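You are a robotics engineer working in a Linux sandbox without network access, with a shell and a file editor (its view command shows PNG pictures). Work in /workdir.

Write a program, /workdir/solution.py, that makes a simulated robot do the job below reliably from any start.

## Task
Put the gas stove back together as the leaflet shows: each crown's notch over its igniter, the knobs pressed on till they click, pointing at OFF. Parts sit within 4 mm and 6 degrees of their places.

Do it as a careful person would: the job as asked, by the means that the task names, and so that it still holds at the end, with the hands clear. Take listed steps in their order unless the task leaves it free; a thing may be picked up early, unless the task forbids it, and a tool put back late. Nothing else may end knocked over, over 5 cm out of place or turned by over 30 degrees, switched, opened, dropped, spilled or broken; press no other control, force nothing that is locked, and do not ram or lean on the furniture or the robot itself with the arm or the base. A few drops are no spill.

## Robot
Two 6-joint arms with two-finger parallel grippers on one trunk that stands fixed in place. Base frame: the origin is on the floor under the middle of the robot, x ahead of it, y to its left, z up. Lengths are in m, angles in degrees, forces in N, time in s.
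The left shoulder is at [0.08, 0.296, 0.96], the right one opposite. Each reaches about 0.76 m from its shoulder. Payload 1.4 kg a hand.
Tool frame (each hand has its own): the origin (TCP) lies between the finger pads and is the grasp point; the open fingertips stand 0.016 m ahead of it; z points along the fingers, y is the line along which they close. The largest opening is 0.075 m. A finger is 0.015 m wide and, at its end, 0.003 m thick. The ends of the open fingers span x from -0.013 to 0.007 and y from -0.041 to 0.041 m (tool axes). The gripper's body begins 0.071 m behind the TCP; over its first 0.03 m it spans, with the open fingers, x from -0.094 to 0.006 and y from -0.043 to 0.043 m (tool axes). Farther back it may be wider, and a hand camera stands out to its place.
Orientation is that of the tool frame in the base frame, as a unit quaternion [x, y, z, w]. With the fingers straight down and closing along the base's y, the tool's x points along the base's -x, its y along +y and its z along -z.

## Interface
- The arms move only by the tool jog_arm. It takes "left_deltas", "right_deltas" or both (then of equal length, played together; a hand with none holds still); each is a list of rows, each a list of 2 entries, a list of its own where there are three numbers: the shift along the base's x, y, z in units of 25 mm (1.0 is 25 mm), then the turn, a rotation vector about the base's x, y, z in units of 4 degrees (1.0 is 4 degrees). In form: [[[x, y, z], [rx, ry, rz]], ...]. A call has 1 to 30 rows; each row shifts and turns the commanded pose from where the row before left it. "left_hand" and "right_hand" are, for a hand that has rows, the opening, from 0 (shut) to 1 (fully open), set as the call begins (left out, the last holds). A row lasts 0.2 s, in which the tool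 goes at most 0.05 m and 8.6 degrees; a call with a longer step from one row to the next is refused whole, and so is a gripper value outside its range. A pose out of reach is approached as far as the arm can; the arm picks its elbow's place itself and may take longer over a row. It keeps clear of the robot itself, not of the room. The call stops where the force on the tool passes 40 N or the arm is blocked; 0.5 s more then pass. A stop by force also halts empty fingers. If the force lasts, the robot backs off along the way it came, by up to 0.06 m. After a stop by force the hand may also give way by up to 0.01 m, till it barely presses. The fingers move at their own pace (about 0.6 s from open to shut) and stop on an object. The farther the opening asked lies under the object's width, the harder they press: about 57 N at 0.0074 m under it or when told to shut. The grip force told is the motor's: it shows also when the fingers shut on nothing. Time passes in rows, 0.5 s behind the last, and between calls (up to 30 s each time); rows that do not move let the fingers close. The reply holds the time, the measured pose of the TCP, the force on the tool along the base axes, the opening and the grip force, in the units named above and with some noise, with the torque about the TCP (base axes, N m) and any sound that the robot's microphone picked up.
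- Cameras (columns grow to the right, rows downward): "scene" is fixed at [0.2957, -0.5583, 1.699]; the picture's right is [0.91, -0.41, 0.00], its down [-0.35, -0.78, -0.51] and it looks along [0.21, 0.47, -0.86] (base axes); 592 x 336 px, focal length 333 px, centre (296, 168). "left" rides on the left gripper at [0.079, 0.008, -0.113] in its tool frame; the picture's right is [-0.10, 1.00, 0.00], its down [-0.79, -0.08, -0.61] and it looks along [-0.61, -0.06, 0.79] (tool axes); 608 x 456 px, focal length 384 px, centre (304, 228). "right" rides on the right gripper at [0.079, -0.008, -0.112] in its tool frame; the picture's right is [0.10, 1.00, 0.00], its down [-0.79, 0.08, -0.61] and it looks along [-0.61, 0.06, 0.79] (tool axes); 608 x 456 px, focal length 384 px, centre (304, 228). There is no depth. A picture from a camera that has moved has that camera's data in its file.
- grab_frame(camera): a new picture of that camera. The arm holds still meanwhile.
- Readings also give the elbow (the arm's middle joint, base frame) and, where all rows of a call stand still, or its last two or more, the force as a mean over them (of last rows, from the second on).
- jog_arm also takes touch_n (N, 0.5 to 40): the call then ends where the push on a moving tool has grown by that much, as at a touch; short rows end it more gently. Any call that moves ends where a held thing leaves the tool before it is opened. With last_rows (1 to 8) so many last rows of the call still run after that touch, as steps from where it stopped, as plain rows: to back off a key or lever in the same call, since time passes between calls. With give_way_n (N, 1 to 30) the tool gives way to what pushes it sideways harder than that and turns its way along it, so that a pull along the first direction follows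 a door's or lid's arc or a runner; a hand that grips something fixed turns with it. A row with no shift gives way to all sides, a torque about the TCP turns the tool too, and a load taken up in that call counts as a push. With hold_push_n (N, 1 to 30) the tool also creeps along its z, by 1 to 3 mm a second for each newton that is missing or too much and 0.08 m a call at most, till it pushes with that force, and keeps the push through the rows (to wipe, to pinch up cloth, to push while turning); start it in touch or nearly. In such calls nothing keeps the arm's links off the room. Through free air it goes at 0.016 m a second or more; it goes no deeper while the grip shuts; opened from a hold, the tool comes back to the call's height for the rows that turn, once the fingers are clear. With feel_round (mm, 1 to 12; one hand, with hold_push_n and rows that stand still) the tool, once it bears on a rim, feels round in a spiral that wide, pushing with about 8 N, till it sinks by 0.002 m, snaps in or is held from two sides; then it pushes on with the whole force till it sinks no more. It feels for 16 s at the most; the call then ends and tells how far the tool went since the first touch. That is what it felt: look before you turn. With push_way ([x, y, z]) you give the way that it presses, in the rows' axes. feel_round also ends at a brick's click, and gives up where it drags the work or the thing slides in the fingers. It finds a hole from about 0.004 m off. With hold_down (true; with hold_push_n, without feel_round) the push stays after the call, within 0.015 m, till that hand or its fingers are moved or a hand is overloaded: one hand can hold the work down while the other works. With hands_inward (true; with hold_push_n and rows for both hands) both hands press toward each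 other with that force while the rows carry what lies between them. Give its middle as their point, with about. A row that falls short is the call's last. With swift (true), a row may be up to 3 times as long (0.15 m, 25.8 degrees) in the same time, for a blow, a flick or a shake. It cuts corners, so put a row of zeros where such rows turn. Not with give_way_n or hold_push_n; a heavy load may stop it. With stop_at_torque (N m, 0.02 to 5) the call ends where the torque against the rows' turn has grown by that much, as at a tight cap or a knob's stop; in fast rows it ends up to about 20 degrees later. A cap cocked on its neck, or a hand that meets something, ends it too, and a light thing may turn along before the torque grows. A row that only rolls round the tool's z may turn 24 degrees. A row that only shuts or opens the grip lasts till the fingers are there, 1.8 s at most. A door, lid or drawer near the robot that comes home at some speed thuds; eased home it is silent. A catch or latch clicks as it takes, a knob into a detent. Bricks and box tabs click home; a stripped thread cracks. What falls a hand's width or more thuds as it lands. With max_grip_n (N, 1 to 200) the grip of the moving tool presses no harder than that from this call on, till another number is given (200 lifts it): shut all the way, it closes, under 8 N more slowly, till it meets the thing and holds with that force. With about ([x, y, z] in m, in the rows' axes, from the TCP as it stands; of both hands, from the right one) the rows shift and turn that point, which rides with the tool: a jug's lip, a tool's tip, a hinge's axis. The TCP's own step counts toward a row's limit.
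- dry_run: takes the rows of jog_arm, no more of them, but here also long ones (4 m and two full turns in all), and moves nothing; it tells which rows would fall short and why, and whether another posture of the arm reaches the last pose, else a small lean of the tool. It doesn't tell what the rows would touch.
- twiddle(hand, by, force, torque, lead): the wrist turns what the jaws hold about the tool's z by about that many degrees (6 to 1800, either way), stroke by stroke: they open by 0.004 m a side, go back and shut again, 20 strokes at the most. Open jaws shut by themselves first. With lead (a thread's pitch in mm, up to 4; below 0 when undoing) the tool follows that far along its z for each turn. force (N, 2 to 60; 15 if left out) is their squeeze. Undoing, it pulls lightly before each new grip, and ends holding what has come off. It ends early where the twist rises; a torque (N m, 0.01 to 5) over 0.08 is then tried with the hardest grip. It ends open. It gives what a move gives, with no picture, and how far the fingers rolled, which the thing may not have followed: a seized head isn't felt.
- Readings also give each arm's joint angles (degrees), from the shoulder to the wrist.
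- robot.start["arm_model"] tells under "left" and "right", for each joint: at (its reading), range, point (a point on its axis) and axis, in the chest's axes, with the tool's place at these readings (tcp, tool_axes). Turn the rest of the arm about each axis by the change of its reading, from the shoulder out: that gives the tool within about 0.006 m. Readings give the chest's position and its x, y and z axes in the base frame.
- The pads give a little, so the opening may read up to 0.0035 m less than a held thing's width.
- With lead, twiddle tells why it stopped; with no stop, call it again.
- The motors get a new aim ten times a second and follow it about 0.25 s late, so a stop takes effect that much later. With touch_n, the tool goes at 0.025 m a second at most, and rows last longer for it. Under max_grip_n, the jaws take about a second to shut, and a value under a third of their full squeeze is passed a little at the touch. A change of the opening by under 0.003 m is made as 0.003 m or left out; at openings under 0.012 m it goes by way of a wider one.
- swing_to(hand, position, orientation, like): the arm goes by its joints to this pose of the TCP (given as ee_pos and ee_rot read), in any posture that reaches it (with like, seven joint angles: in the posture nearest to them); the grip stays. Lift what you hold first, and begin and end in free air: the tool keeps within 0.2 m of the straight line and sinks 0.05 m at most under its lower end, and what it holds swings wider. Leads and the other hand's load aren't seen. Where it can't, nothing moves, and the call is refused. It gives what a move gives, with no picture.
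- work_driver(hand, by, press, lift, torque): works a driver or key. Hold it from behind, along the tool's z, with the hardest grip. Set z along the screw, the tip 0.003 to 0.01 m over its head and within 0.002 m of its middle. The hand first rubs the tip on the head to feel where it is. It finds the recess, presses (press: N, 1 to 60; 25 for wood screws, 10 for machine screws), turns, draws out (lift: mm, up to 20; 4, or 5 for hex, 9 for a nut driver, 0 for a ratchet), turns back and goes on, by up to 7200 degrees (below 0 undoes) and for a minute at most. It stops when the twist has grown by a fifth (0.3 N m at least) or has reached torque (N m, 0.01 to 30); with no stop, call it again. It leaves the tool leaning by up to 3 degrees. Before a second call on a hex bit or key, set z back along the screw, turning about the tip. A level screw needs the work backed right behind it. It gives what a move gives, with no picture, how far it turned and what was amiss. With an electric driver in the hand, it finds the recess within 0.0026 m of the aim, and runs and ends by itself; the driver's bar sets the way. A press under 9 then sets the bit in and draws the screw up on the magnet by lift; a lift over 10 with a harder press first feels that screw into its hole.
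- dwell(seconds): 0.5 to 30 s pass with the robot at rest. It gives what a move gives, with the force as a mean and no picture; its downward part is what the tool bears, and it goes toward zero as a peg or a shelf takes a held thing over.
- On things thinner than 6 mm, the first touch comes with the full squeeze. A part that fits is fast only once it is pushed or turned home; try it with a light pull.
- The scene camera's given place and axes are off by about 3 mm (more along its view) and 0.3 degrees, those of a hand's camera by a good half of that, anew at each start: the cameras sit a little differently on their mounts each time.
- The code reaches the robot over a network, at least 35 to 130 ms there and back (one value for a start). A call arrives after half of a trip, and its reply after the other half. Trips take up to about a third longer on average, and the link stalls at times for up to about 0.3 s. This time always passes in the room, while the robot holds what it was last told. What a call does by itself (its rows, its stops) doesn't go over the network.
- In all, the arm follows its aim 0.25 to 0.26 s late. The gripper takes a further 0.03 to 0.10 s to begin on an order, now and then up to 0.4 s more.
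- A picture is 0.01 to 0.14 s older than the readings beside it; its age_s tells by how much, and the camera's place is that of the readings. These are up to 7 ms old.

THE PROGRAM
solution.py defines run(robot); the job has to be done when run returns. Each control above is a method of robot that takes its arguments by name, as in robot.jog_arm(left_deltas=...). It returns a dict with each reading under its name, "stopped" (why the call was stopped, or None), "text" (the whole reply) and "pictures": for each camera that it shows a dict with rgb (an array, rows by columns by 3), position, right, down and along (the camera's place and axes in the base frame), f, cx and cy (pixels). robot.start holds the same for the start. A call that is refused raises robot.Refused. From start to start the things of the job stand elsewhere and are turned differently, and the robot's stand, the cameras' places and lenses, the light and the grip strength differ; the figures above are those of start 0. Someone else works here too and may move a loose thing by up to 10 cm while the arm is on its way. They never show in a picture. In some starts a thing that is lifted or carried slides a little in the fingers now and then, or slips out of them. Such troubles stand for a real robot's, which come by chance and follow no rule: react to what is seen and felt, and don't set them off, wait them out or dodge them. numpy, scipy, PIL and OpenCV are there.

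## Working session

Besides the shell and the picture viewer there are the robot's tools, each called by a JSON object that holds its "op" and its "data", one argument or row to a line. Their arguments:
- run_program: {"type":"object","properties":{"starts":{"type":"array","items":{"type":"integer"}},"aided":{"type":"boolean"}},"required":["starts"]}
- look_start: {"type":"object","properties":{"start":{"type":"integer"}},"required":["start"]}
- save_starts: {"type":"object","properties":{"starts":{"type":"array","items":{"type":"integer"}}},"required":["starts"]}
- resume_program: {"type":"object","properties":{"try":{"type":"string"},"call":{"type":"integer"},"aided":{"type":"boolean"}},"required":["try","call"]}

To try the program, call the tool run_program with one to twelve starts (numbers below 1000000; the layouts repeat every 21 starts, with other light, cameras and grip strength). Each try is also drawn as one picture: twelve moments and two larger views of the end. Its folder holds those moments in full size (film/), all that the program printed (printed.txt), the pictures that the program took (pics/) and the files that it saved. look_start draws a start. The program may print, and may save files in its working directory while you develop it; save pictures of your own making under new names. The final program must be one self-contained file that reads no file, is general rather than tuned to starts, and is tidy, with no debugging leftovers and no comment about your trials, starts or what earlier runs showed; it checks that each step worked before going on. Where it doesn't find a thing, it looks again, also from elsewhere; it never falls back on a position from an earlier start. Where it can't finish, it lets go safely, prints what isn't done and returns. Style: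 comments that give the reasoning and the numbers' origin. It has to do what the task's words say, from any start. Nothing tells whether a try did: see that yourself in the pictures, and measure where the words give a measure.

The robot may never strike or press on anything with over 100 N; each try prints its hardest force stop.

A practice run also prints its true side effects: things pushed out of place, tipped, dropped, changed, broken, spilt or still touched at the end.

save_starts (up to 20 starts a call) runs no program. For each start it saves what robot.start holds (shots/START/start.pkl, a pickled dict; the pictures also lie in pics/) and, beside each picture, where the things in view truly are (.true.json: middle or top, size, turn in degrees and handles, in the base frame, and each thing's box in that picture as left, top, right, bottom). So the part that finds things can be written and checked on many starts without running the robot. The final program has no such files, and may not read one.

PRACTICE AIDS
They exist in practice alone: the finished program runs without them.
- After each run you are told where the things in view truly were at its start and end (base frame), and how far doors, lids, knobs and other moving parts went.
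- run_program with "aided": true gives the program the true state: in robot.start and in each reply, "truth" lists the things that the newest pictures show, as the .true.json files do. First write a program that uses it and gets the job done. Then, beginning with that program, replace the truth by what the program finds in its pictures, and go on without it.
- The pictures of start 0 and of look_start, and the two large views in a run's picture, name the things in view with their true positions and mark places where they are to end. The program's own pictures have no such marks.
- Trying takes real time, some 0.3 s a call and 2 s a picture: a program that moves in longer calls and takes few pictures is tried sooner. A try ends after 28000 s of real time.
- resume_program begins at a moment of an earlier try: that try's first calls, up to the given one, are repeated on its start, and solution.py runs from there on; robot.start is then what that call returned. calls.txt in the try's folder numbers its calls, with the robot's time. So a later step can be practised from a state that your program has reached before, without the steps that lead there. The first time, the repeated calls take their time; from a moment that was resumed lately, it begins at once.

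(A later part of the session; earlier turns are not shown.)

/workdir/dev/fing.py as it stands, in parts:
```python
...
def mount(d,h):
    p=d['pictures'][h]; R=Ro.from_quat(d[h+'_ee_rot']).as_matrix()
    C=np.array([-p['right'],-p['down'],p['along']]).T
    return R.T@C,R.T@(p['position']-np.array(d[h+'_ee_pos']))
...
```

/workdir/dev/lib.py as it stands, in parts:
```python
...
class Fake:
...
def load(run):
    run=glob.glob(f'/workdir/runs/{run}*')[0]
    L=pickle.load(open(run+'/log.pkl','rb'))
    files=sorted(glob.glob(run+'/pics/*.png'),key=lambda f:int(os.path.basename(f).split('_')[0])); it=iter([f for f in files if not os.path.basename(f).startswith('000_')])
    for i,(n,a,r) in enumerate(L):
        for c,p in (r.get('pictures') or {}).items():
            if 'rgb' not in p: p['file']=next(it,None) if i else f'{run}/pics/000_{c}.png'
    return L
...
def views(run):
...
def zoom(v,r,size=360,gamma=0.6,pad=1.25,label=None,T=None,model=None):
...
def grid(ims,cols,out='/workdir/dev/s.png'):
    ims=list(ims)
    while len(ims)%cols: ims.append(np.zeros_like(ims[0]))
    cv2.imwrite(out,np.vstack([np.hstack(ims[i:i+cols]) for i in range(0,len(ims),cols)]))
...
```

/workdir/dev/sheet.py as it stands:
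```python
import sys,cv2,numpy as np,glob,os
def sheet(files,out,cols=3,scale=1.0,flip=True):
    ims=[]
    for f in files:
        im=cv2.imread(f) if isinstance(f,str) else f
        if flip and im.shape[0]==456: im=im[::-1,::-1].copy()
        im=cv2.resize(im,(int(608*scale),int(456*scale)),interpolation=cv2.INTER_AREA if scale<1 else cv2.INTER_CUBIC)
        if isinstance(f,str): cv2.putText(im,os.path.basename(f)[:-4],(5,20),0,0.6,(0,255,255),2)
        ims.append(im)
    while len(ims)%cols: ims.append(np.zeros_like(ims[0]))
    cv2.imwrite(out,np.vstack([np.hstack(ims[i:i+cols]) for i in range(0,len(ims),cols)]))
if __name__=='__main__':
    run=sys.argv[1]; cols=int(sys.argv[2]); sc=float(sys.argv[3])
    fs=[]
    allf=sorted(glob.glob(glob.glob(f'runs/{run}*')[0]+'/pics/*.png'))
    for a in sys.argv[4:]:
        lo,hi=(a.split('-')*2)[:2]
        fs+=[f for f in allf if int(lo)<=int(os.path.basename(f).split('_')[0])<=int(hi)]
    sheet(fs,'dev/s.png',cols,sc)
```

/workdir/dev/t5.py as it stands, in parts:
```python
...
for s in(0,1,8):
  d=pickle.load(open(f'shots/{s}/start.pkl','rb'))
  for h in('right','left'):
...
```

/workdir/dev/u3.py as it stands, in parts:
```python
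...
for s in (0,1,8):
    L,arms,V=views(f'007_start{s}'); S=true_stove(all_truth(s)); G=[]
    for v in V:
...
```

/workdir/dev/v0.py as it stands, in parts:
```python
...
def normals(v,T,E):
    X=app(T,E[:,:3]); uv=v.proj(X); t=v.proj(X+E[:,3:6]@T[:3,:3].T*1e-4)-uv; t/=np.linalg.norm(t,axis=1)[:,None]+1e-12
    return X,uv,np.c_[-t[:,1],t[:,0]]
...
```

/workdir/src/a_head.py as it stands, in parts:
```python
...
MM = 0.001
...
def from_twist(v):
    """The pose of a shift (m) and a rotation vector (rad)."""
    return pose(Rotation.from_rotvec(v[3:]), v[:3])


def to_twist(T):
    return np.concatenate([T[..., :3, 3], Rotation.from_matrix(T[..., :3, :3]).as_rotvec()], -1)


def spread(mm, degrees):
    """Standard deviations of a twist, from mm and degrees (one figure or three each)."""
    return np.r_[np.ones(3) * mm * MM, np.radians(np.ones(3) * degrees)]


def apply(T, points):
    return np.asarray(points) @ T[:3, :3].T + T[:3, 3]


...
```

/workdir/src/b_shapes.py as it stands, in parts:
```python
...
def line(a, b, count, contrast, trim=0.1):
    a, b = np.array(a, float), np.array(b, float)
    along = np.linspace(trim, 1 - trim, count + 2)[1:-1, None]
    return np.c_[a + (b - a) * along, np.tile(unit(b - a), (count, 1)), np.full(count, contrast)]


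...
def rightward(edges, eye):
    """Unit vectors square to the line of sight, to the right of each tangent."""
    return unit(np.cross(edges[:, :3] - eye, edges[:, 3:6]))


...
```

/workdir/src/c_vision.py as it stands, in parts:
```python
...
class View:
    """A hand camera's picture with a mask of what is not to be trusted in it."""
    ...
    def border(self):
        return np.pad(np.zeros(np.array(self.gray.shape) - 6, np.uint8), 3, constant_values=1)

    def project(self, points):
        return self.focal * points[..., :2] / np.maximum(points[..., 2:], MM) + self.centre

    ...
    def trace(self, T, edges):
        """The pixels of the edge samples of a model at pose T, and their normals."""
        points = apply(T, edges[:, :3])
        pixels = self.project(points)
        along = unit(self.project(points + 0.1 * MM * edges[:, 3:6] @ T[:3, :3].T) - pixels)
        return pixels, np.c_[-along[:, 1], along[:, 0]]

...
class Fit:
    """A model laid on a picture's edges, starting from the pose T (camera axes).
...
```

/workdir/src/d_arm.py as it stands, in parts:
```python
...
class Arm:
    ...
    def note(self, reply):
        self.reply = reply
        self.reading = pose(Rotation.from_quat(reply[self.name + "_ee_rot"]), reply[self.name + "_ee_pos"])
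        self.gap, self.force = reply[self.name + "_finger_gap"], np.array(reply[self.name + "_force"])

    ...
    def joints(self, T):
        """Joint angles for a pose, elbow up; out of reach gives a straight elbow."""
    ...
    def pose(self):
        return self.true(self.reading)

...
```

View /workdir/dev/s.png

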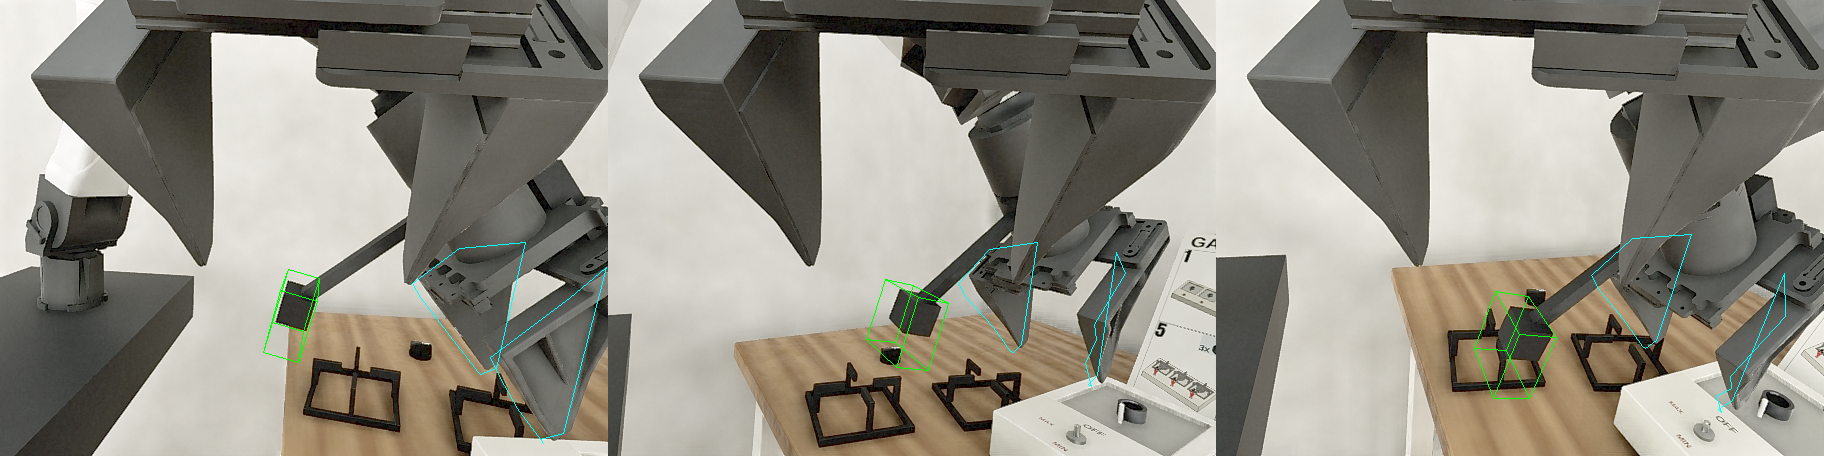

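```bash
cd /workdir; cat >> dev/lib.py <<'E'
def track(L,A):
    """(index, commanded pose, read pose) for each jog of this arm"""
    A.note(L[0][2]); C=A.reading.copy(); out=[]
    for i,(n,a,r) in enumerate(L):
        if n=='jog_arm' and A.name+'_deltas' in a:
            for d,w in a[A.name+'_deltas']:
                C=pose(Rotation.from_rotvec(np.array(w)*4,degrees=True)*Rotation.from_matrix(C[:3,:3]),C[:3,3]+np.array(d)*0.025)
            A.note(r); out.append((i,C,A.reading))
    return out
E
cat > dev/u5.py <<'E'
exec(open('/workdir/dev/lib.py').read())
L,arms,V=views('008_start0'); A=arms['right']; tr=track(L,A); prev=None
for i,C,R in tr:
    qc,q=A.joints(C),A.joints(R)
    if prev is not None and (116<i<131 or 142<i<156 or 166<i<183):
        print(i,'dcmd',' '.join('%5.2f'%x for x in qc-prev[0]),'| dq',' '.join('%5.2f'%x for x in q-prev[1]),'| lag',' '.join('%5.2f'%x for x in qc-q))
    prev=qc,q
E
python3 dev/u5.py
```

```text
117 dcmd  0.18  3.49  0.00 -3.61  0.08  0.01 | dq  0.32  2.68  4.12 -6.96  0.03  0.18 | lag -2.37 23.14 -64.33 56.95 -7.82 -10.80
118 dcmd -0.12  0.97  0.00 -0.92  0.10 -0.15 | dq  0.08  0.63  1.24 -1.87  0.04  0.07 | lag -2.57 23.48 -65.57 57.90 -7.76 -11.03
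119 dcmd -0.30 -0.31  0.00 -0.02  0.15 -0.46 | dq -0.33 -0.10  0.82 -0.77 -0.07 -1.03 | lag -2.54 23.27 -66.39 58.65 -7.54 -10.46
120 dcmd  0.16  0.15  0.00  0.25 -0.19  0.95 | dq  0.16  0.13 -0.79  0.86  0.13  1.10 | lag -2.54 23.29 -65.60 58.04 -7.86 -10.61
121 dcmd -0.14 -0.26  0.00 -0.20  0.10 -0.55 | dq -0.14 -0.04  0.34 -0.40  0.04 -0.29 | lag -2.54 23.07 -65.94 58.24 -7.80 -10.88
122 dcmd  0.23 -0.18  0.00 -0.10 -0.09 -0.07 | dq  0.09 -0.22  0.36 -0.39 -0.13 -0.37 | lag -2.40 23.10 -66.30 58.53 -7.76 -10.58
123 dcmd  0.00  0.19  0.00 -0.19  0.00  0.00 | dq -0.06 -0.03  0.11 -0.22 -0.11 -0.03 | lag -2.34 23.32 -66.42 58.56 -7.65 -10.54
124 dcmd  0.00  0.19  0.00 -0.19  0.00  0.00 | dq  0.05  0.03  0.07 -0.21  0.05  0.04 | lag -2.39 23.48 -66.49 58.58 -7.70 -10.58
126 dcmd  0.00  0.19  0.00 -0.19  0.00  0.00 | dq  0.08 -0.03  0.06 -0.39  0.11  0.03 | lag -2.47 23.70 -66.55 58.78 -7.81 -10.62
127 dcmd  0.00  0.19  0.00 -0.19  0.00  0.00 | dq -0.03  0.10 -0.14 -0.07  0.01 -0.04 | lag -2.43 23.80 -66.42 58.65 -7.82 -10.58
128 dcmd  0.00  0.19  0.00 -0.19  0.00  0.00 | dq -0.01  0.09  0.18 -0.27 -0.00 -0.01 | lag -2.43 23.90 -66.60 58.73 -7.81 -10.57
129 dcmd  0.00  0.19  0.00 -0.19  0.00  0.00 | dq  0.00  0.14  0.50 -0.64  0.00  0.00 | lag -2.43 23.95 -67.10 59.18 -7.81 -10.58
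130 dcmd  0.00  0.19  0.00 -0.19  0.00  0.00 | dq -0.07 -0.04  0.84 -0.70 -0.03  0.05 | lag -2.36 24.18 -67.94 59.69 -7.78 -10.63
143 dcmd -0.17 -3.44 14.56 -11.20 -0.01 -0.02 | dq -0.24  3.09  3.72 -7.41 -0.03 -0.15 | lag -2.70 11.44 -50.03 54.49 -8.72 -10.34
144 dcmd  0.06  0.02  3.21 -2.73 -0.00  0.11 | dq  0.02  1.72  1.11 -2.32  0.13  0.25 | lag -2.66  9.74 -47.93 54.08 -8.86 -10.49
145 dcmd  0.21  0.63 -1.51  0.90 -0.07 -0.14 | dq  0.10  0.24 -0.17  0.15 -0.26 -0.28 | lag -2.55 10.14 -49.27 54.83 -8.67 -10.35
146 dcmd -0.19 -0.07 -0.99  0.40  0.07  0.20 | dq -0.08 -0.09 -0.55  0.65  0.13  0.38 | lag -2.67 10.16 -49.71 54.58 -8.73 -10.53
147 dcmd  0.00 -0.04  0.52 -0.48  0.00  0.00 | dq  0.02  0.00  0.04 -0.07 -0.09  0.06 | lag -2.68 10.12 -49.23 54.16 -8.64 -10.58
148 dcmd  0.00 -0.03  0.51 -0.48  0.00  0.00 | dq -0.06  0.08 -0.04 -0.28 -0.00 -0.08 | lag -2.62 10.01 -48.68 53.97 -8.64 -10.50
150 dcmd  0.00 -0.03  0.50 -0.47  0.00  0.00 | dq  0.01  0.06  0.06 -0.37  0.09  0.07 | lag -2.63  9.93 -48.24 53.87 -8.73 -10.57
151 dcmd  0.00 -0.02  0.49 -0.47  0.00  0.00 | dq  0.09  0.20 -0.01 -0.19  0.06  0.06 | lag -2.72  9.70 -47.74 53.59 -8.79 -10.63
152 dcmd  0.00 -0.01  0.48 -0.47  0.00  0.00 | dq -0.12  0.34  0.06 -0.52 -0.21 -0.15 | lag -2.60  9.35 -47.32 53.64 -8.58 -10.48
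153 dcmd  0.00 -0.01  0.47 -0.46  0.00  0.00 | dq -0.02  0.27  0.06 -0.33 -0.02 -0.02 | lag -2.58  9.07 -46.91 53.51 -8.56 -10.47
154 dcmd  0.00 -0.00  0.46 -0.46  0.00  0.00 | dq -0.01  0.32 -0.06 -0.27 -0.01 -0.01 | lag -2.56  8.74 -46.39 53.32 -8.55 -10.46
155 dcmd  0.00  0.00  0.45 -0.45  0.00  0.00 | dq -0.01  0.31  0.09 -0.39 -0.00 -0.00 | lag -2.56  8.43 -46.02 53.26 -8.55 -10.45
167 dcmd -0.02 -7.50 31.25 -22.93 -0.10  0.25 | dq -0.10  8.10  4.27 -11.79  0.04  0.12 | lag -2.28 16.73 -49.71 49.13 -6.91 -10.14
168 dcmd  0.06 -0.80  3.83 -2.78 -0.12  0.10 | dq -0.01  0.87  1.05 -1.38 -0.19  0.35 | lag -2.20 15.05 -46.93 47.72 -6.84 -10.39
169 dcmd  0.24 -0.23 -0.36 -0.11  0.11 -0.17 | dq  0.28 -0.01 -0.04 -0.28  0.16 -0.07 | lag -2.24 14.83 -47.25 47.89 -6.89 -10.49
170 dcmd -0.30 -0.15  0.38 -0.18 -0.04 -0.11 | dq -0.22 -0.05  0.52 -0.24 -0.04 -0.11 | lag -2.32 14.73 -47.39 47.95 -6.90 -10.49
171 dcmd  0.18  0.63 -1.81  0.70 -0.05 -0.02 | dq -0.11 -0.02 -0.63  0.18 -0.05 -0.11 | lag -2.03 15.38 -48.57 48.48 -6.90 -10.40
172 dcmd  0.12 -0.59  1.75 -0.61  0.02  0.07 | dq  0.07  0.03  0.46 -0.05 -0.18 -0.05 | lag -1.97 14.75 -47.28 47.92 -6.70 -10.29
173 dcmd  0.06  0.43 -1.32  0.42  0.14  0.17 | dq  0.15  0.03 -0.29  0.18  0.25  0.15 | lag -2.06 15.16 -48.31 48.16 -6.81 -10.26
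174 dcmd  0.00  0.02  0.41 -0.43  0.00  0.00 | dq  0.01 -0.04  0.12 -0.31  0.03  0.01 | lag -2.07 15.22 -48.02 48.03 -6.85 -10.27
175 dcmd  0.00  0.03  0.40 -0.43  0.00  0.00 | dq -0.02  0.05 -0.03 -0.25  0.03 -0.02 | lag -2.04 15.20 -47.59 47.85 -6.88 -10.25
177 dcmd  0.00  0.03  0.39 -0.42  0.00  0.00 | dq  0.03  0.22 -0.03 -0.19  0.00  0.03 | lag -2.08 15.01 -47.17 47.62 -6.88 -10.28
178 dcmd  0.00  0.04  0.38 -0.42  0.00  0.00 | dq -0.05  0.29  0.19 -0.74 -0.20 -0.16 | lag -2.02 14.76 -46.98 47.94 -6.68 -10.12
179 dcmd  0.00  0.04  0.37 -0.42  0.00  0.00 | dq  0.04  0.12  0.12 -0.35  0.02  0.04 | lag -2.06 14.68 -46.73 47.88 -6.70 -10.16
180 dcmd  0.00  0.05  0.36 -0.41  0.00  0.00 | dq  0.06  0.29 -0.04 -0.25  0.01  0.18 | lag -2.13 14.44 -46.33 47.72 -6.70 -10.34
181 dcmd  0.00  0.05  0.35 -0.41  0.00  0.00 | dq -0.03  0.13  0.18 -0.31 -0.00 -0.03 | lag -2.10 14.37 -46.15 47.61 -6.70 -10.31
182 dcmd  0.00  0.06  0.35 -0.40  0.00  0.00 | dq -0.05  0.29  0.03 -0.33 -0.00 -0.05 | lag -2.05 14.13 -45.84 47.54 -6.70 -10.26
```

```bash
cd /workdir; cat > dev/u5.py <<'E'
exec(open('/workdir/dev/lib.py').read())
L,arms,V=views('008_start0'); A=arms['right']; tr=track(L,A); prev=None
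for i,(n,a,r) in enumerate(L):
    ex=[k for k in r if not k.startswith(('left_','right_','chest')) and k not in('t','text','stopped','pictures','truth','arm_model')]
    if ex or r.get('stopped'): print(i,ex,[r[k] for k in ex],r.get('stopped'))
print(' '.join('%d:%.0f'%(i,1000*norm((C-R)[:3,3])) for i,C,R in tr[:40]))
for i,C,R in tr:
    if prev is not None and (116<i<131 or 142<i<156 or 166<i<183):
        C2=pose(Rotation.from_matrix(C[:3,:3]@prev[0][:3,:3].T@prev[1][:3,:3]),prev[1][:3,3]+C[:3,3]-prev[0][:3,3])
        q0=A.joints(prev[1])
        print(i,'dcmd',' '.join('%5.2f'%x for x in A.joints(C2)-q0),'| dq',' '.join('%5.2f'%x for x in A.joints(R)-q0))
    prev=C,R
E
python3 dev/u5.py
```

```text
1 ["left joints allow a turn about the tool's z of"] [[110.0, -130.0]] None
2 ["right joints allow a turn about the tool's z of"] [[110.0, -130.0]] None
3 ['taken'] [''] None
4 ["right joints allow a turn about the tool's z of"] [[120.0, -120.0]] None
5 ['taken'] [''] None
6 ["right joints allow a turn about the tool's z of"] [[110.0, -120.0]] None
7 ['taken'] [''] None
8 ["right joints allow a turn about the tool's z of"] [[110.0, -120.0]] None
9 ['taken'] [''] None
10 ["right joints allow a turn about the tool's z of"] [[30.0, -20.0]] None
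11 ['taken'] [''] None
12 ["right joints allow a turn about the tool's z of"] [[130.0, -120.0]] None
13 ["right joints allow a turn about the tool's z of"] [[130.0, -120.0]] None
14 ["left joints allow a turn about the tool's z of"] [[120.0, -120.0]] None
15 ['taken'] [''] None
16 ["left joints allow a turn about the tool's z of"] [[120.0, -120.0]] None
17 ['taken'] [''] None
18 ["left joints allow a turn about the tool's z of"] [[120.0, -120.0]] None
19 ['taken'] [''] None
20 ["left joints allow a turn about the tool's z of"] [[20.0, -10.0]] None
21 ['taken'] [''] None
22 ["left joints allow a turn about the tool's z of"] [[110.0, -130.0]] None
23 ["left joints allow a turn about the tool's z of"] [[110.0, -130.0]] None
24 ["left joints allow a turn about the tool's z of"] [[140.0, -100.0]] None
25 ['taken'] [''] None
26 ["left joints allow a turn about the tool's z of"] [[40.0, -30.0]] None
27 ['taken'] [''] None
28 ["left joints allow a turn about the tool's z of"] [[50.0, -50.0]] None
29 ["left joints allow a turn about the tool's z of"] [[30.0, -10.0]] None
30 ['taken'] [''] None
31 ["left joints allow a turn about the tool's z of"] [[0.0, -10.0]] None
32 ["left joints allow a turn about the tool's z of"] [[120.0, -120.0]] None
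33 ['taken'] [''] None
34 ["left joints allow a turn about the tool's z of"] [[150.0, -100.0]] None
35 ['taken'] [''] None
36 ["left joints allow a turn about the tool's z of"] [[30.0, -210.0]] None
37 ['taken'] [''] None
38 ["left joints allow a turn about the tool's z of"] [[30.0, -210.0]] None
39 ["left joints allow a turn about the tool's z of"] [[120.0, -120.0]] None
40 ['taken'] [''] None
41 ["left joints allow a turn about the tool's z of"] [[140.0, -100.0]] None
42 ['taken'] [''] None
43 ["left joints allow a turn about the tool's z of"] [[80.0, -150.0]] None
44 ['taken'] [''] None
45 ["left joints allow a turn about the tool's z of"] [[80.0, -150.0]] None
46 ["left joints allow a turn about the tool's z of"] [[120.0, -120.0]] None
47 ['taken'] [''] None
48 ["left joints allow a turn about the tool's z of"] [[140.0, -100.0]] None
49 ['taken'] [''] None
50 ["left joints allow a turn about the tool's z of"] [[40.0, -200.0]] None
51 ['taken'] [''] None
52 ["left joints allow a turn about the tool's z of"] [[40.0, -200.0]] None
53 ["left joints allow a turn about the tool's z of"] [[110.0, -130.0]] None
54 ["left joints allow a turn about the tool's z of"] [[110.0, -130.0]] None
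55 ["right joints allow a turn about the tool's z of"] [[120.0, -120.0]] None
56 ['taken'] [''] None
57 ["right joints allow a turn about the tool's z of"] [[140.0, -100.0]] None
58 ['taken'] [''] None
59 ["right joints allow a turn about the tool's z of"] [[30.0, -210.0]] None
60 ['taken'] [''] None
61 ["right joints allow a turn about the tool's z of"] [[30.0, -210.0]] None
62 ["right joints allow a turn about the tool's z of"] [[120.0, -120.0]] None
63 ['taken'] [''] None
64 ["right joints allow a turn about the tool's z of"] [[140.0, -100.0]] None
65 ['taken'] [''] None
66 ["right joints allow a turn about the tool's z of"] [[30.0, -210.0]] None
67 ['taken'] [''] None
68 ["right joints allow a turn about the tool's z of"] [[30.0, -210.0]] None
69 ["right joints allow a turn about the tool's z of"] [[120.0, -120.0]] None
70 ['taken'] [''] None
71 ["right joints allow a turn about the tool's z of"] [[140.0, -100.0]] None
72 ['taken'] [''] None
73 ["right joints allow a turn about the tool's z of"] [[30.0, -210.0]] None
74 ['taken'] [''] None
75 ["right joints allow a turn about the tool's z of"] [[30.0, -210.0]] None
76 ["right joints allow a turn about the tool's z of"] [[120.0, -120.0]] None
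77 ['taken'] [''] None
78 ["right joints allow a turn about the tool's z of"] [[140.0, -100.0]] None
79 ['taken'] [''] None
80 ["right joints allow a turn about the tool's z of"] [[30.0, -210.0]] None
81 ['taken'] [''] None
82 ["right joints allow a turn about the tool's z of"] [[30.0, -210.0]] None
83 ["right joints allow a turn about the tool's z of"] [[130.0, -100.0]] None
84 ['taken'] [''] None
85 ["right joints allow a turn about the tool's z of"] [[30.0, -10.0]] None
86 ['taken'] [''] None
87 ["right joints allow a turn about the tool's z of"] [[0.0, -50.0]] None
88 ["right joints allow a turn about the tool's z of"] [[0.0, -10.0]] None
89 ['taken'] [''] None
90 ['right hand out of reach, approached as far as the arm can', "right joints allow a turn about the tool's z of"] ['row 1 (row 1: joint 4 at its end (1 is at the shoulder); short by 0.012 m and 0.0 degrees)', [0.0, -10.0]] None
91 ['right hand out of reach, approached as far as the arm can', "right joints allow a turn about the tool's z of"] ['row 1 (row 1: joint 4 at its end (1 is at the shoulder); short by 0.007 m and 0.0 degrees)', [0.0, -10.0]] None
92 ["right joints allow a turn about the tool's z of"] [[140.0, -100.0]] None
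93 ['taken'] [''] None
94 ["right joints allow a turn about the tool's z of"] [[80.0, -150.0]] None
95 ['taken'] [''] None
96 ["right joints allow a turn about the tool's z of"] [[80.0, -150.0]] None
97 ["right joints allow a turn about the tool's z of"] [[120.0, -120.0]] None
98 ['taken'] [''] None
99 ["right joints allow a turn about the tool's z of"] [[140.0, -100.0]] None
100 ['taken'] [''] None
101 ["right joints allow a turn about the tool's z of"] [[30.0, -200.0]] None
102 ['taken'] [''] None
103 ["right joints allow a turn about the tool's z of"] [[30.0, -200.0]] None
104 ["left joints allow a turn about the tool's z of"] [[110.0, -130.0]] None
105 ["right joints allow a turn about the tool's z of"] [[130.0, -120.0]] None
106 ["left joints allow a turn about the tool's z of"] [[150.0, -90.0]] None
107 ["right joints allow a turn about the tool's z of"] [[150.0, -80.0]] None
108 ['taken'] [''] None
109 ["right joints allow a turn about the tool's z of"] [[110.0, -130.0]] None
110 ['taken'] [''] None
111 ['right hand out of reach, approached as far as the arm can', "right joints allow a turn about the tool's z of"] ['row 6 (row 6: the arm would meet the other arm; short by 0.01 m and 6.0 degrees)', [20.0, 0.0]] None
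112 ['taken'] [''] None
113 ["right joints allow a turn about the tool's z of"] [[130.0, -120.0]] None
114 ["left joints allow a turn about the tool's z of"] [[110.0, -130.0]] None
115 ["right joints allow a turn about the tool's z of"] [[120.0, -120.0]] None
116 ['taken'] [''] None
117 ["right joints allow a turn about the tool's z of"] [[120.0, -120.0]] None
118 ["right joints allow a turn about the tool's z of"] [[120.0, -120.0]] None
119 ["right joints allow a turn about the tool's z of"] [[120.0, -120.0]] None
120 ["right joints allow a turn about the tool's z of"] [[110.0, -120.0]] None
121 ["right joints allow a turn about the tool's z of"] [[120.0, -120.0]] None
122 ["right joints allow a turn about the tool's z of"] [[120.0, -120.0]] None
123 ["right joints allow a turn about the tool's z of"] [[120.0, -120.0]] None
124 ["right joints allow a turn about the tool's z of"] [[120.0, -120.0]] None
125 ['taken'] [''] None
126 ["right joints allow a turn about the tool's z of"] [[120.0, -120.0]] None
127 ["right joints allow a turn about the tool's z of"] [[120.0, -120.0]] None
128 ["right joints allow a turn about the tool's z of"] [[120.0, -120.0]] None
129 ["right joints allow a turn about the tool's z of"] [[120.0, -120.0]] None
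130 ["right joints allow a turn about the tool's z of"] [[120.0, -120.0]] None
131 ["right joints allow a turn about the tool's z of"] [[120.0, -120.0]] None
132 ["right joints allow a turn about the tool's z of"] [[120.0, -120.0]] None
133 ['taken'] [''] None
134 ["right joints allow a turn about the tool's z of"] [[120.0, -120.0]] None
135 ["right joints allow a turn about the tool's z of"] [[120.0, -120.0]] None
136 ["right joints allow a turn about the tool's z of"] [[120.0, -120.0]] None
137 ["right joints allow a turn about the tool's z of"] [[120.0, -120.0]] None
138 ["right joints allow a turn about the tool's z of"] [[120.0, -120.0]] None
139 ['taken'] [''] None
140 ["right joints allow a turn about the tool's z of"] [[120.0, -120.0]] None
141 ["right joints allow a turn about the tool's z of"] [[110.0, -120.0]] None
142 ['taken'] [''] None
143 ["right joints allow a turn about the tool's z of"] [[110.0, -120.0]] None
144 ["right joints allow a turn about the tool's z of"] [[110.0, -120.0]] None
145 ["right joints allow a turn about the tool's z of"] [[110.0, -120.0]] None
146 ["right joints allow a turn about the tool's z of"] [[110.0, -120.0]] None
147 ["right joints allow a turn about the tool's z of"] [[110.0, -120.0]] None
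148 ["right joints allow a turn about the tool's z of"] [[110.0, -120.0]] None
149 ['taken'] [''] None
150 ["right joints allow a turn about the tool's z of"] [[110.0, -120.0]] None
151 ["right joints allow a turn about the tool's z of"] [[110.0, -120.0]] None
152 ["right joints allow a turn about the tool's z of"] [[110.0, -120.0]] None
153 ["right joints allow a turn about the tool's z of"] [[110.0, -120.0]] None
154 ["right joints allow a turn about the tool's z of"] [[110.0, -120.0]] None
155 ["right joints allow a turn about the tool's z of"] [[110.0, -120.0]] None
156 ["right joints allow a turn about the tool's z of"] [[110.0, -120.0]] None
157 ['taken'] [''] None
158 ["right joints allow a turn about the tool's z of"] [[110.0, -120.0]] None
159 ["right joints allow a turn about the tool's z of"] [[110.0, -120.0]] None
160 ["right joints allow a turn about the tool's z of"] [[110.0, -120.0]] None
161 ["right joints allow a turn about the tool's z of"] [[110.0, -120.0]] None
162 ["right joints allow a turn about the tool's z of"] [[110.0, -120.0]] None
163 ['taken'] [''] None
164 ["right joints allow a turn about the tool's z of"] [[110.0, -120.0]] None
165 ["right joints allow a turn about the tool's z of"] [[120.0, -120.0]] None
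166 ['taken'] [''] None
167 ["right joints allow a turn about the tool's z of"] [[120.0, -120.0]] None
168 ["right joints allow a turn about the tool's z of"] [[120.0, -120.0]] None
169 ["right joints allow a turn about the tool's z of"] [[120.0, -120.0]] None
170 ["right joints allow a turn about the tool's z of"] [[120.0, -120.0]] None
171 ["right joints allow a turn about the tool's z of"] [[120.0, -120.0]] None
172 ["right joints allow a turn about the tool's z of"] [[120.0, -120.0]] None
173 ["right joints allow a turn about the tool's z of"] [[120.0, -120.0]] None
174 ["right joints allow a turn about the tool's z of"] [[120.0, -120.0]] None
175 ["right joints allow a turn about the tool's z of"] [[120.0, -120.0]] None
176 ['taken'] [''] None
177 ["right joints allow a turn about the tool's z of"] [[120.0, -120.0]] None
178 ["right joints allow a turn about the tool's z of"] [[120.0, -120.0]] None
179 ["right joints allow a turn about the tool's z of"] [[120.0, -120.0]] None
180 ["right joints allow a turn about the tool's z of"] [[120.0, -120.0]] None
181 ["right joints allow a turn about the tool's z of"] [[120.0, -120.0]] None
182 ["right joints allow a turn about the tool's z of"] [[120.0, -120.0]] None
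183 ["right joints allow a turn about the tool's z of"] [[120.0, -120.0]] None
184 ['taken'] [''] None
185 ["right joints allow a turn about the tool's z of"] [[120.0, -120.0]] None
186 ["right joints allow a turn about the tool's z of"] [[120.0, -120.0]] None
187 ["right joints allow a turn about the tool's z of"] [[120.0, -120.0]] None
188 ["right joints allow a turn about the tool's z of"] [[120.0, -120.0]] None
189 ["right joints allow a turn about the tool's z of"] [[120.0, -120.0]] None
190 ['taken'] [''] None
191 ["right joints allow a turn about the tool's z of"] [[120.0, -120.0]] None
2:1 4:0 6:3 8:2 10:1 12:1 13:1 55:1 57:2 59:2 61:3 62:1 64:2 66:1 68:3 69:2 71:3 73:1 75:3 76:1 78:1 80:0 82:2 83:2 85:2 87:21 88:16 90:54 91:97 92:98 94:93 96:91 97:97 99:96 101:94 103:100 105:96 107:97 109:96 111:103
117 dcmd  0.19  2.49  4.60 -7.20  0.08 -0.01 | dq  0.32  2.68  4.12 -6.96  0.03  0.18
118 dcmd -0.13  0.58  1.53 -2.07  0.05 -0.18 | dq  0.08  0.63  1.24 -1.87  0.04  0.07
119 dcmd -0.35 -0.47  0.29 -0.20  0.01 -0.54 | dq -0.33 -0.10  0.82 -0.77 -0.07 -1.03
120 dcmd  0.25  0.47 -0.82  0.85  0.08  1.05 | dq  0.16  0.13 -0.79  0.86  0.13  1.10
121 dcmd -0.19 -0.50  0.53 -0.57 -0.05 -0.61 | dq -0.14 -0.04  0.34 -0.40  0.04 -0.29
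122 dcmd  0.23 -0.04 -0.36  0.11 -0.09 -0.05 | dq  0.09 -0.22  0.36 -0.39 -0.13 -0.37
123 dcmd  0.00  0.17  0.19 -0.36 -0.00 -0.00 | dq -0.06 -0.03  0.11 -0.22 -0.11 -0.03
124 dcmd  0.00  0.17  0.19 -0.36  0.00  0.00 | dq  0.05  0.03  0.07 -0.21  0.05  0.04
126 dcmd  0.00  0.17  0.19 -0.36 -0.00  0.00 | dq  0.08 -0.03  0.06 -0.39  0.11  0.03
127 dcmd  0.00  0.17  0.19 -0.36  0.00 -0.00 | dq -0.03  0.10 -0.14 -0.07  0.01 -0.04
128 dcmd  0.00  0.17  0.19 -0.36  0.00  0.00 | dq -0.01  0.09  0.18 -0.27 -0.00 -0.01
129 dcmd -0.00  0.17  0.19 -0.35 -0.00 -0.00 | dq  0.00  0.14  0.50 -0.64  0.00  0.00
130 dcmd  0.00  0.17  0.18 -0.35  0.00  0.00 | dq -0.07 -0.04  0.84 -0.70 -0.03  0.05
143 dcmd -0.17  3.65  3.77 -7.52 -0.02 -0.02 | dq -0.24  3.09  3.72 -7.41 -0.03 -0.15
144 dcmd  0.08  1.81  0.70 -2.01  0.02  0.13 | dq  0.02  1.72  1.11 -2.32  0.13  0.25
145 dcmd  0.20  0.10 -0.68  0.59 -0.11 -0.12 | dq  0.10  0.24 -0.17  0.15 -0.26 -0.28
146 dcmd -0.18 -0.56 -0.23  0.16  0.14  0.16 | dq -0.08 -0.09 -0.55  0.65  0.13  0.38
147 dcmd  0.00  0.26  0.12 -0.37  0.00 -0.00 | dq  0.02  0.00  0.04 -0.07 -0.09  0.06
148 dcmd  0.00  0.26  0.12 -0.37  0.00  0.00 | dq -0.06  0.08 -0.04 -0.28 -0.00 -0.08
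150 dcmd -0.00  0.26  0.12 -0.37  0.00 -0.00 | dq  0.01  0.06  0.06 -0.37  0.09  0.07
151 dcmd -0.00  0.26  0.12 -0.37  0.00 -0.00 | dq  0.09  0.20 -0.01 -0.19  0.06  0.06
152 dcmd -0.00  0.26  0.11 -0.37 -0.00 -0.00 | dq -0.12  0.34  0.06 -0.52 -0.21 -0.15
153 dcmd  0.00  0.26  0.11 -0.37  0.00 -0.00 | dq -0.02  0.27  0.06 -0.33 -0.02 -0.02
154 dcmd  0.00  0.26  0.11 -0.37  0.00 -0.00 | dq -0.01  0.32 -0.06 -0.27 -0.01 -0.01
155 dcmd -0.00  0.27  0.10 -0.37 -0.00 -0.00 | dq -0.01  0.31  0.09 -0.39 -0.00 -0.00
167 dcmd -0.01  7.71  4.95 -11.81 -0.06  0.28 | dq -0.10  8.10  4.27 -11.79  0.04  0.12
168 dcmd  0.09  0.82  1.19 -1.75 -0.10  0.15 | dq -0.01  0.87  1.05 -1.38 -0.19  0.35
169 dcmd  0.24 -0.47  0.13 -0.38  0.09 -0.19 | dq  0.28 -0.01 -0.04 -0.28  0.16 -0.07
170 dcmd -0.32 -0.04  0.17 -0.10 -0.07 -0.12 | dq -0.22 -0.05  0.52 -0.24 -0.04 -0.11
171 dcmd  0.18  0.01 -0.62  0.14 -0.04 -0.01 | dq -0.11 -0.02 -0.63  0.18 -0.05 -0.11
172 dcmd  0.15  0.02  0.57 -0.04  0.02  0.09 | dq  0.07  0.03  0.46 -0.05 -0.18 -0.05
173 dcmd  0.08 -0.01 -0.45  0.02  0.19  0.14 | dq  0.15  0.03 -0.29  0.18  0.25  0.15
174 dcmd -0.00  0.25  0.09 -0.34 -0.00 -0.00 | dq  0.01 -0.04  0.12 -0.31  0.03  0.01
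175 dcmd -0.00  0.25  0.09 -0.34  0.00  0.00 | dq -0.02  0.05 -0.03 -0.25  0.03 -0.02
177 dcmd -0.00  0.25  0.09 -0.34 -0.00  0.00 | dq  0.03  0.22 -0.03 -0.19  0.00  0.03
178 dcmd -0.00  0.25  0.08 -0.34 -0.00  0.00 | dq -0.05  0.29  0.19 -0.74 -0.20 -0.16
179 dcmd  0.00  0.25  0.08 -0.33  0.00  0.00 | dq  0.04  0.12  0.12 -0.35  0.02  0.04
180 dcmd -0.00  0.26  0.08 -0.33  0.00  0.00 | dq  0.06  0.29 -0.04 -0.25  0.01  0.18
181 dcmd  0.00  0.26  0.07 -0.33  0.00  0.00 | dq -0.03  0.13  0.18 -0.31 -0.00 -0.03
182 dcmd  0.00  0.26  0.07 -0.33  0.00  0.00 | dq -0.05  0.29  0.03 -0.33 -0.00 -0.05
```

```bash
cd /workdir; cat >> dev/lib.py <<'E'
def refine(items,D,keys,rounds=4,reaches=(6,4,2.5,2),prior=3.0):
    """items: (view, model, T0, sigma); refines the dims D[keys] (mm)"""
    D0=dict(D)
    for it in range(rounds):
        H=np.eye(len(keys))/prior**2; g=np.array([D0[k]-D[k] for k in keys])/prior**2; F=[]
        for v,m,T0,sig in items:
            f=Fit(v,m,T0,sig,reaches); F.append(f)
            if f.share<0.45: continue
            def res(T):
                E=m.edges(inv(T)[:3,3]); uv,n=v.trace(T,E)
                d=norm(f.points[:,None]-E[None,:,:3],axis=2)*1000+3*(1-np.abs(f.normals@n.T)); j=d.argmin(1)
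                return ((f.targets-uv[j])*n[j]).sum(1)*np.sign((f.normals*n[j]).sum(1))
            r=res(f.T); Jp=np.array([(r-res(f.T@from_twist(e*h)))/h for e,h in zip(np.eye(6),[2e-5]*3+[2e-4]*3)]).T; Jd=[]
            for k in keys:
                D[k]+=0.02; Jd.append((r-res(f.T))/0.02); D[k]-=0.02
            Jd=np.array(Jd).T; w=f.weight*(np.abs(Jd).max(1)<8)*(np.abs(Jp[:,:3]).max(1)<8000)*(np.abs(Jp[:,3:]).max(1)<800)
            W=np.diag(sig**-2.); A=Jp.T@(Jp*w[:,None])+W; B=Jp.T@(Jd*w[:,None]); gp=Jp.T@(w*r)+W@to_twist(inv(f.T)@T0)
            H+=Jd.T@(Jd*w[:,None])-B.T@np.linalg.solve(A,B); g+=Jd.T@(w*r)-B.T@np.linalg.solve(A,gp)
        d=np.linalg.solve(H,g)
        for k,x in zip(keys,d): D[k]+=float(np.clip(x,-1.5,1.5))
    print({k:round(D[k],2) for k in keys},'sd',np.sqrt(np.diag(inv(H))).round(2),'share',np.round(np.percentile([f.share for f in F],[0,10,50,90]),2))
    return F
E
cat > dev/u6.py <<'E'
exec(open('/workdir/dev/lib.py').read())
class Fing:
    D=dict(ix0=-9,ix1=-45,oy0=2,oy1=6,ox=7,tz=11,tz2=15)
    def __init__(s,gap): s.gap=gap
    def edges(s,eye):
        d=s.D; out=[]
        for sg in(1,-1):
            for a,b,n in(((d['ix1'],0,-25),(d['ix0'],0,10),14),((d['ox'],d['oy0'],8),(d['ox']+1,d['oy1'],-17),14),((-4,0.3,d['tz2']),(5,1.5,d['tz']),3)):
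                a,b=[(np.array(p)*MM+[0,s.gap/2,0])*[1,sg,1] for p in(a,b)]
                e=line(a,b,n,1,0.02); mid=np.array([-0.005,sg*(s.gap/2+0.002),0])
                e[((e[:,:3]-mid)*rightward(e,eye)).sum(1)<0,3:6]*=-1; out.append(e)
        return np.vstack(out)
items=[]
for s in range(21):
    d=pickle.load(open(f'shots/{s}/start.pkl','rb'))
    for h in('left','right'):
        A=Arm(Fake(d),h); v=View(d['pictures'][h],A); v.mask=v.border(); items.append((v,Fing(A.gap),inv(A.mount),spread(1.7,0.2)))
ims=[]
for v,m,T,sg in items[:4]:
    im=(255*(v.rgb[::-1,::-1,::-1]/255)**0.5).astype('uint8'); uv=np.array([607,455])-v.project(apply(T,m.edges(inv(T)[:3,3])[:,:3]))
    im=cv2.resize(im,None,fx=5,fy=5,interpolation=cv2.INTER_CUBIC)
    for p in uv: cv2.circle(im,tuple(((p+0.5)*5).astype(int).tolist()),2,(0,255,0),-1)
    ims+=[im[190*5:300*5,150*5:240*5],im[190*5:300*5,375*5:465*5]]
grid(ims,4)
E
python3 dev/u6.py
```

```text
(no output)
```

View /workdir/dev/s.png

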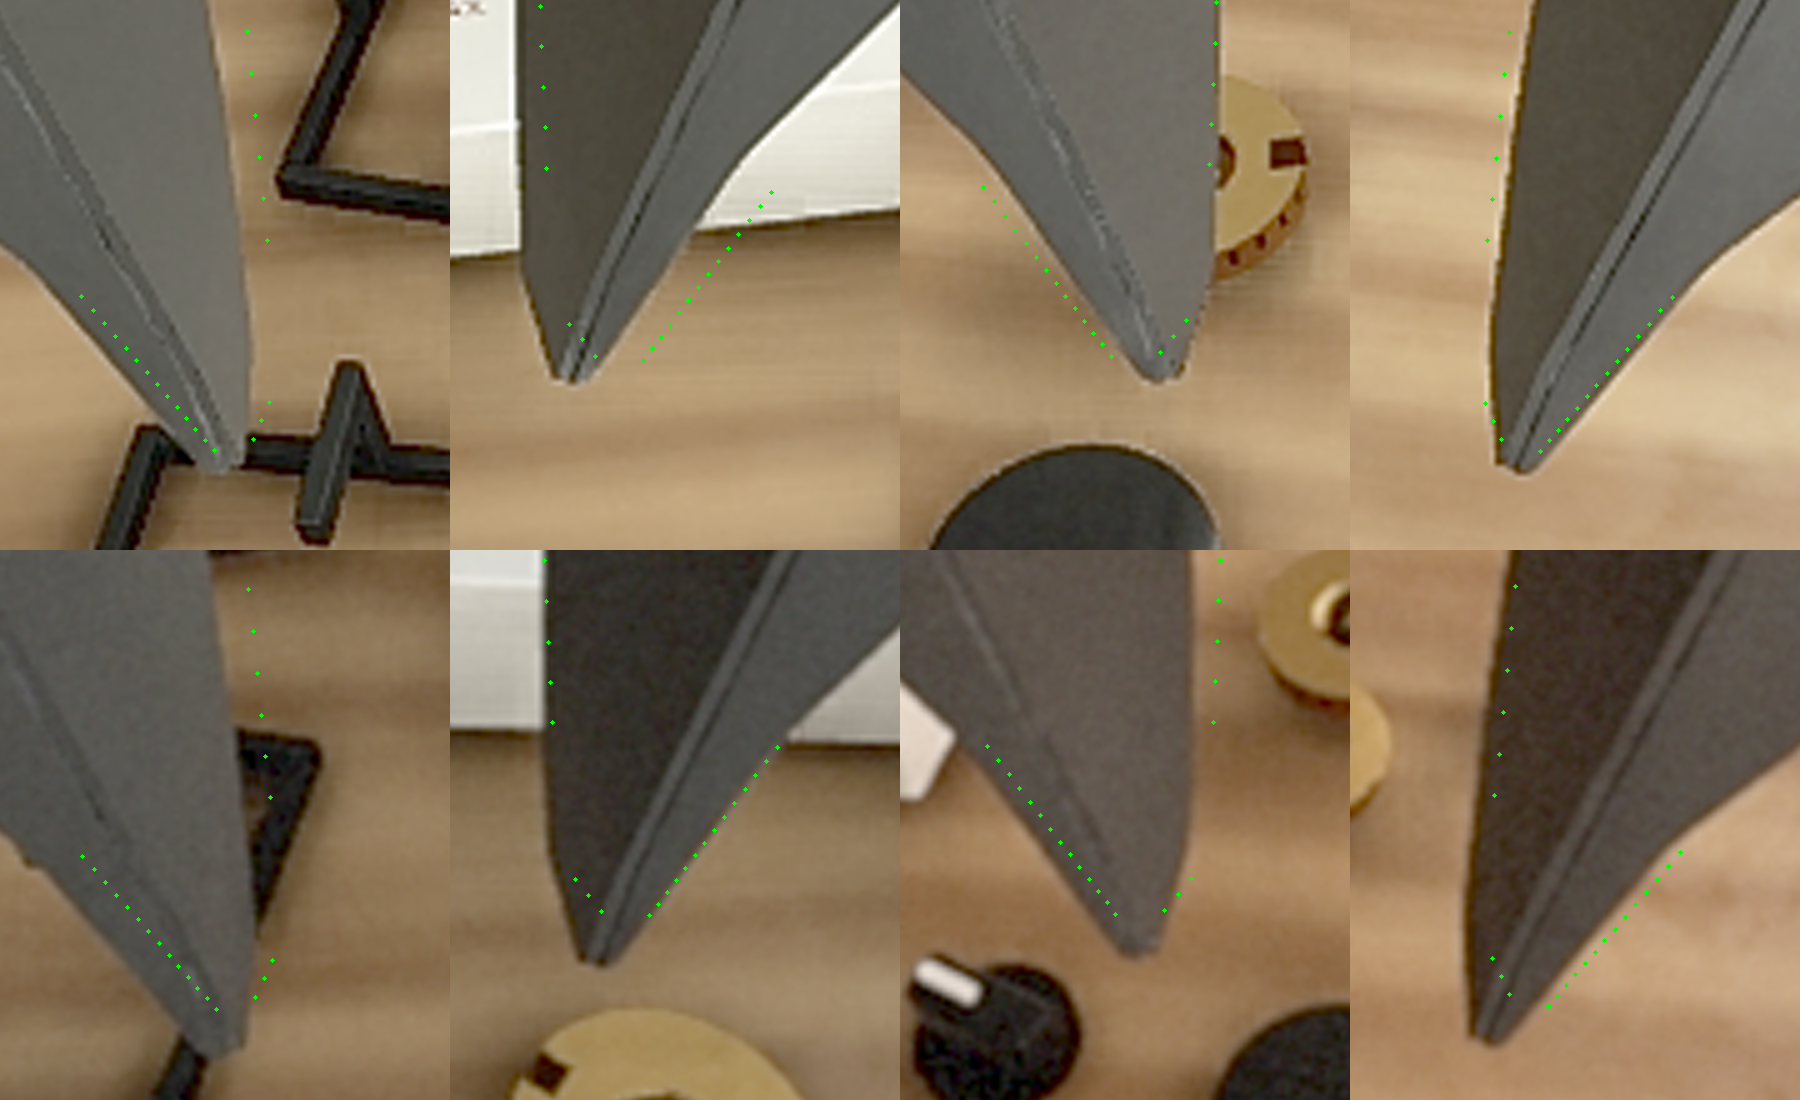

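```bash
cd /workdir; cat > dev/u6.py <<'E'
exec(open('/workdir/dev/lib.py').read())
class Fing:
    D=dict(ix0=-9,ix1=-45,ez0=16,ez1=15,tz=14,oy0=2,oy1=6,oy2=8,oy3=15,fy0=2,fy1=6,fy2=8,fy3=15,ox=7)
    def __init__(s,gap,near): s.gap=gap; s.near=near
    def edges(s,eye):
        d=s.D; out=[]
        for sg in(1,-1):
            o='o' if sg==s.near else 'f'
            for a,b,n in(((d['ix1'],0,-25),(d['ix0'],0,10),12),((-4,0,d['ez0']),(5,0,d['ez1']),4),((d['ox'],0.6,d['tz']),(d['ox'],1.6,d['tz']),2),
                         ((d['ox'],d[o+'y0'],10),(d['ox'],d[o+'y1'],-14),10),((d['ox'],d[o+'y2'],-24),(d['ox'],d[o+'y3'],-42),8)):
                a,b=[(np.array(p)*MM+[0,s.gap/2,0])*[1,sg,1] for p in(a,b)]
                e=line(a,b,n,1,0.0); mid=np.array([-0.003,sg*(s.gap/2+0.001),-0.003])
                e[((e[:,:3]-mid)*rightward(e,eye)).sum(1)<0,3:6]*=-1; out.append(e)
        return np.vstack(out)
items=[]
for s in range(21):
    d=pickle.load(open(f'shots/{s}/start.pkl','rb'))
    for h in('left','right'):
        A=Arm(Fake(d),h); v=View(d['pictures'][h],A); v.mask=v.border(); items.append((v,Fing(A.gap,np.sign(A.mount[1,3])),inv(A.mount),spread(1.7,0.2)))
extra=[]
for s in (0,1,8):
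    L,arms,V=views(f'007_start{s}')
    for v in V:
        if v.gap<0.07: v.mask=v.border(); extra.append((v,Fing(v.gap,np.sign(v.arm.mount[1,3])),inv(v.arm.mount),spread(1.7,0.2)))
print([e[0].gap for e in extra])
keys=[k for k in Fing.D if k!='ox']
F=refine(items,Fing.D,keys,rounds=8,reaches=(16,10,6,3,2),prior=5)
tw=np.array([to_twist(inv(it[2])@f.T) for it,f in zip(items,F)])/spread(1,1)
print(tw.mean(0).round(2),tw.std(0).round(2)); print(tw[[0,1,2,3,16,17]].round(2))
for e in extra:
    f=Fit(*e,(16,10,6,3,2)); print(e[0].arm.name,e[0].gap,round(f.share,2),(to_twist(inv(e[2])@f.T)/spread(1,1)).round(2))
grid([zoom(it[0],f,600,pad=1.05)[120:480] for it,f in list(zip(items,F))[:6]],3)
E
python3 dev/u6.py
```

```text
[0.0, 0.03, 0.052, 0.0, 0.03, 0.052, 0.0, 0.0299, 0.052, 0.0, 0.0299, 0.052, 0.0, 0.03, 0.052, 0.0, 0.03, 0.052]
{'ix0': -9.47, 'ix1': -34.4, 'ez0': 14.24, 'ez1': 14.37, 'tz': 13.44, 'oy0': 3.04, 'oy1': 7.36, 'oy2': 9.02, 'oy3': 14.49, 'fy0': 3.02, 'fy1': 7.31, 'fy2': 11.64, 'fy3': 19.21} sd [0.36 0.37 0.33 0.33 0.52 0.21 0.21 0.74 0.83 0.26 0.26 0.36 0.36] share [0.5  0.69 0.78 0.85]
[ 0.11  0.34 -0.08 -0.   -0.01  0.01] [1.4  1.22 1.67 0.05 0.03 0.04]
[[-2.34  2.23 -0.74  0.12  0.03 -0.1 ]
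 [-1.58 -0.82 -1.59 -0.05  0.03  0.03]
 [ 0.83  1.59 -1.98 -0.03 -0.05  0.03]
 [-0.7   1.56 -0.04 -0.   -0.02 -0.01]
 [-0.72  1.13 -0.19  0.04  0.03 -0.01]
 [ 0.98 -0.14 -0.19  0.   -0.07  0.02]]
right 0.0 0.43 [-3.49 -0.57 -1.7   0.02 -0.01 -0.01]
right 0.03 0.78 [-1.14 -0.89 -2.34 -0.09  0.04  0.  ]
right 0.052 0.85 [-1.42 -0.86 -1.97 -0.07  0.03  0.02]
left 0.0 0.49 [-3.54  1.97 -1.88  0.02  0.01  0.01]
left 0.03 0.76 [-1.77  2.28 -1.62  0.11  0.06 -0.04]
left 0.052 0.83 [-2.14  2.24 -1.11  0.13  0.06 -0.07]
right 0.0 0.18 [ 0.32 -0.36  0.05 -0.    0.01  0.01]
right 0.0299 0.74 [ 0.09  1.38 -1.55 -0.   -0.04 -0.03]
right 0.052 0.81 [-0.52  1.5  -0.51 -0.   -0.04 -0.02]
left 0.0 0.39 [-1.62  1.2  -0.79  0.    0.    0.01]
left 0.0299 0.72 [ 1.4   1.67 -2.83 -0.03 -0.03  0.02]
left 0.052 0.79 [ 1.07  1.65 -2.57 -0.07 -0.06  0.02]
right 0.0 0.29 [-0.67  0.32 -0.24  0.01 -0.01  0.  ]
right 0.03 0.76 [ 1.39 -0.17 -0.92  0.03 -0.05 -0.01]
right 0.052 0.82 [ 1.07 -0.14 -0.48  0.02 -0.07  0.01]
left 0.0 0.36 [-2.04  0.8  -1.02  0.01  0.   -0.02]
left 0.03 0.75 [-0.25  1.21 -1.09  0.    0.02  0.01]
left 0.052 0.79 [-0.57  1.19 -0.64  0.01  0.02  0.  ]
```

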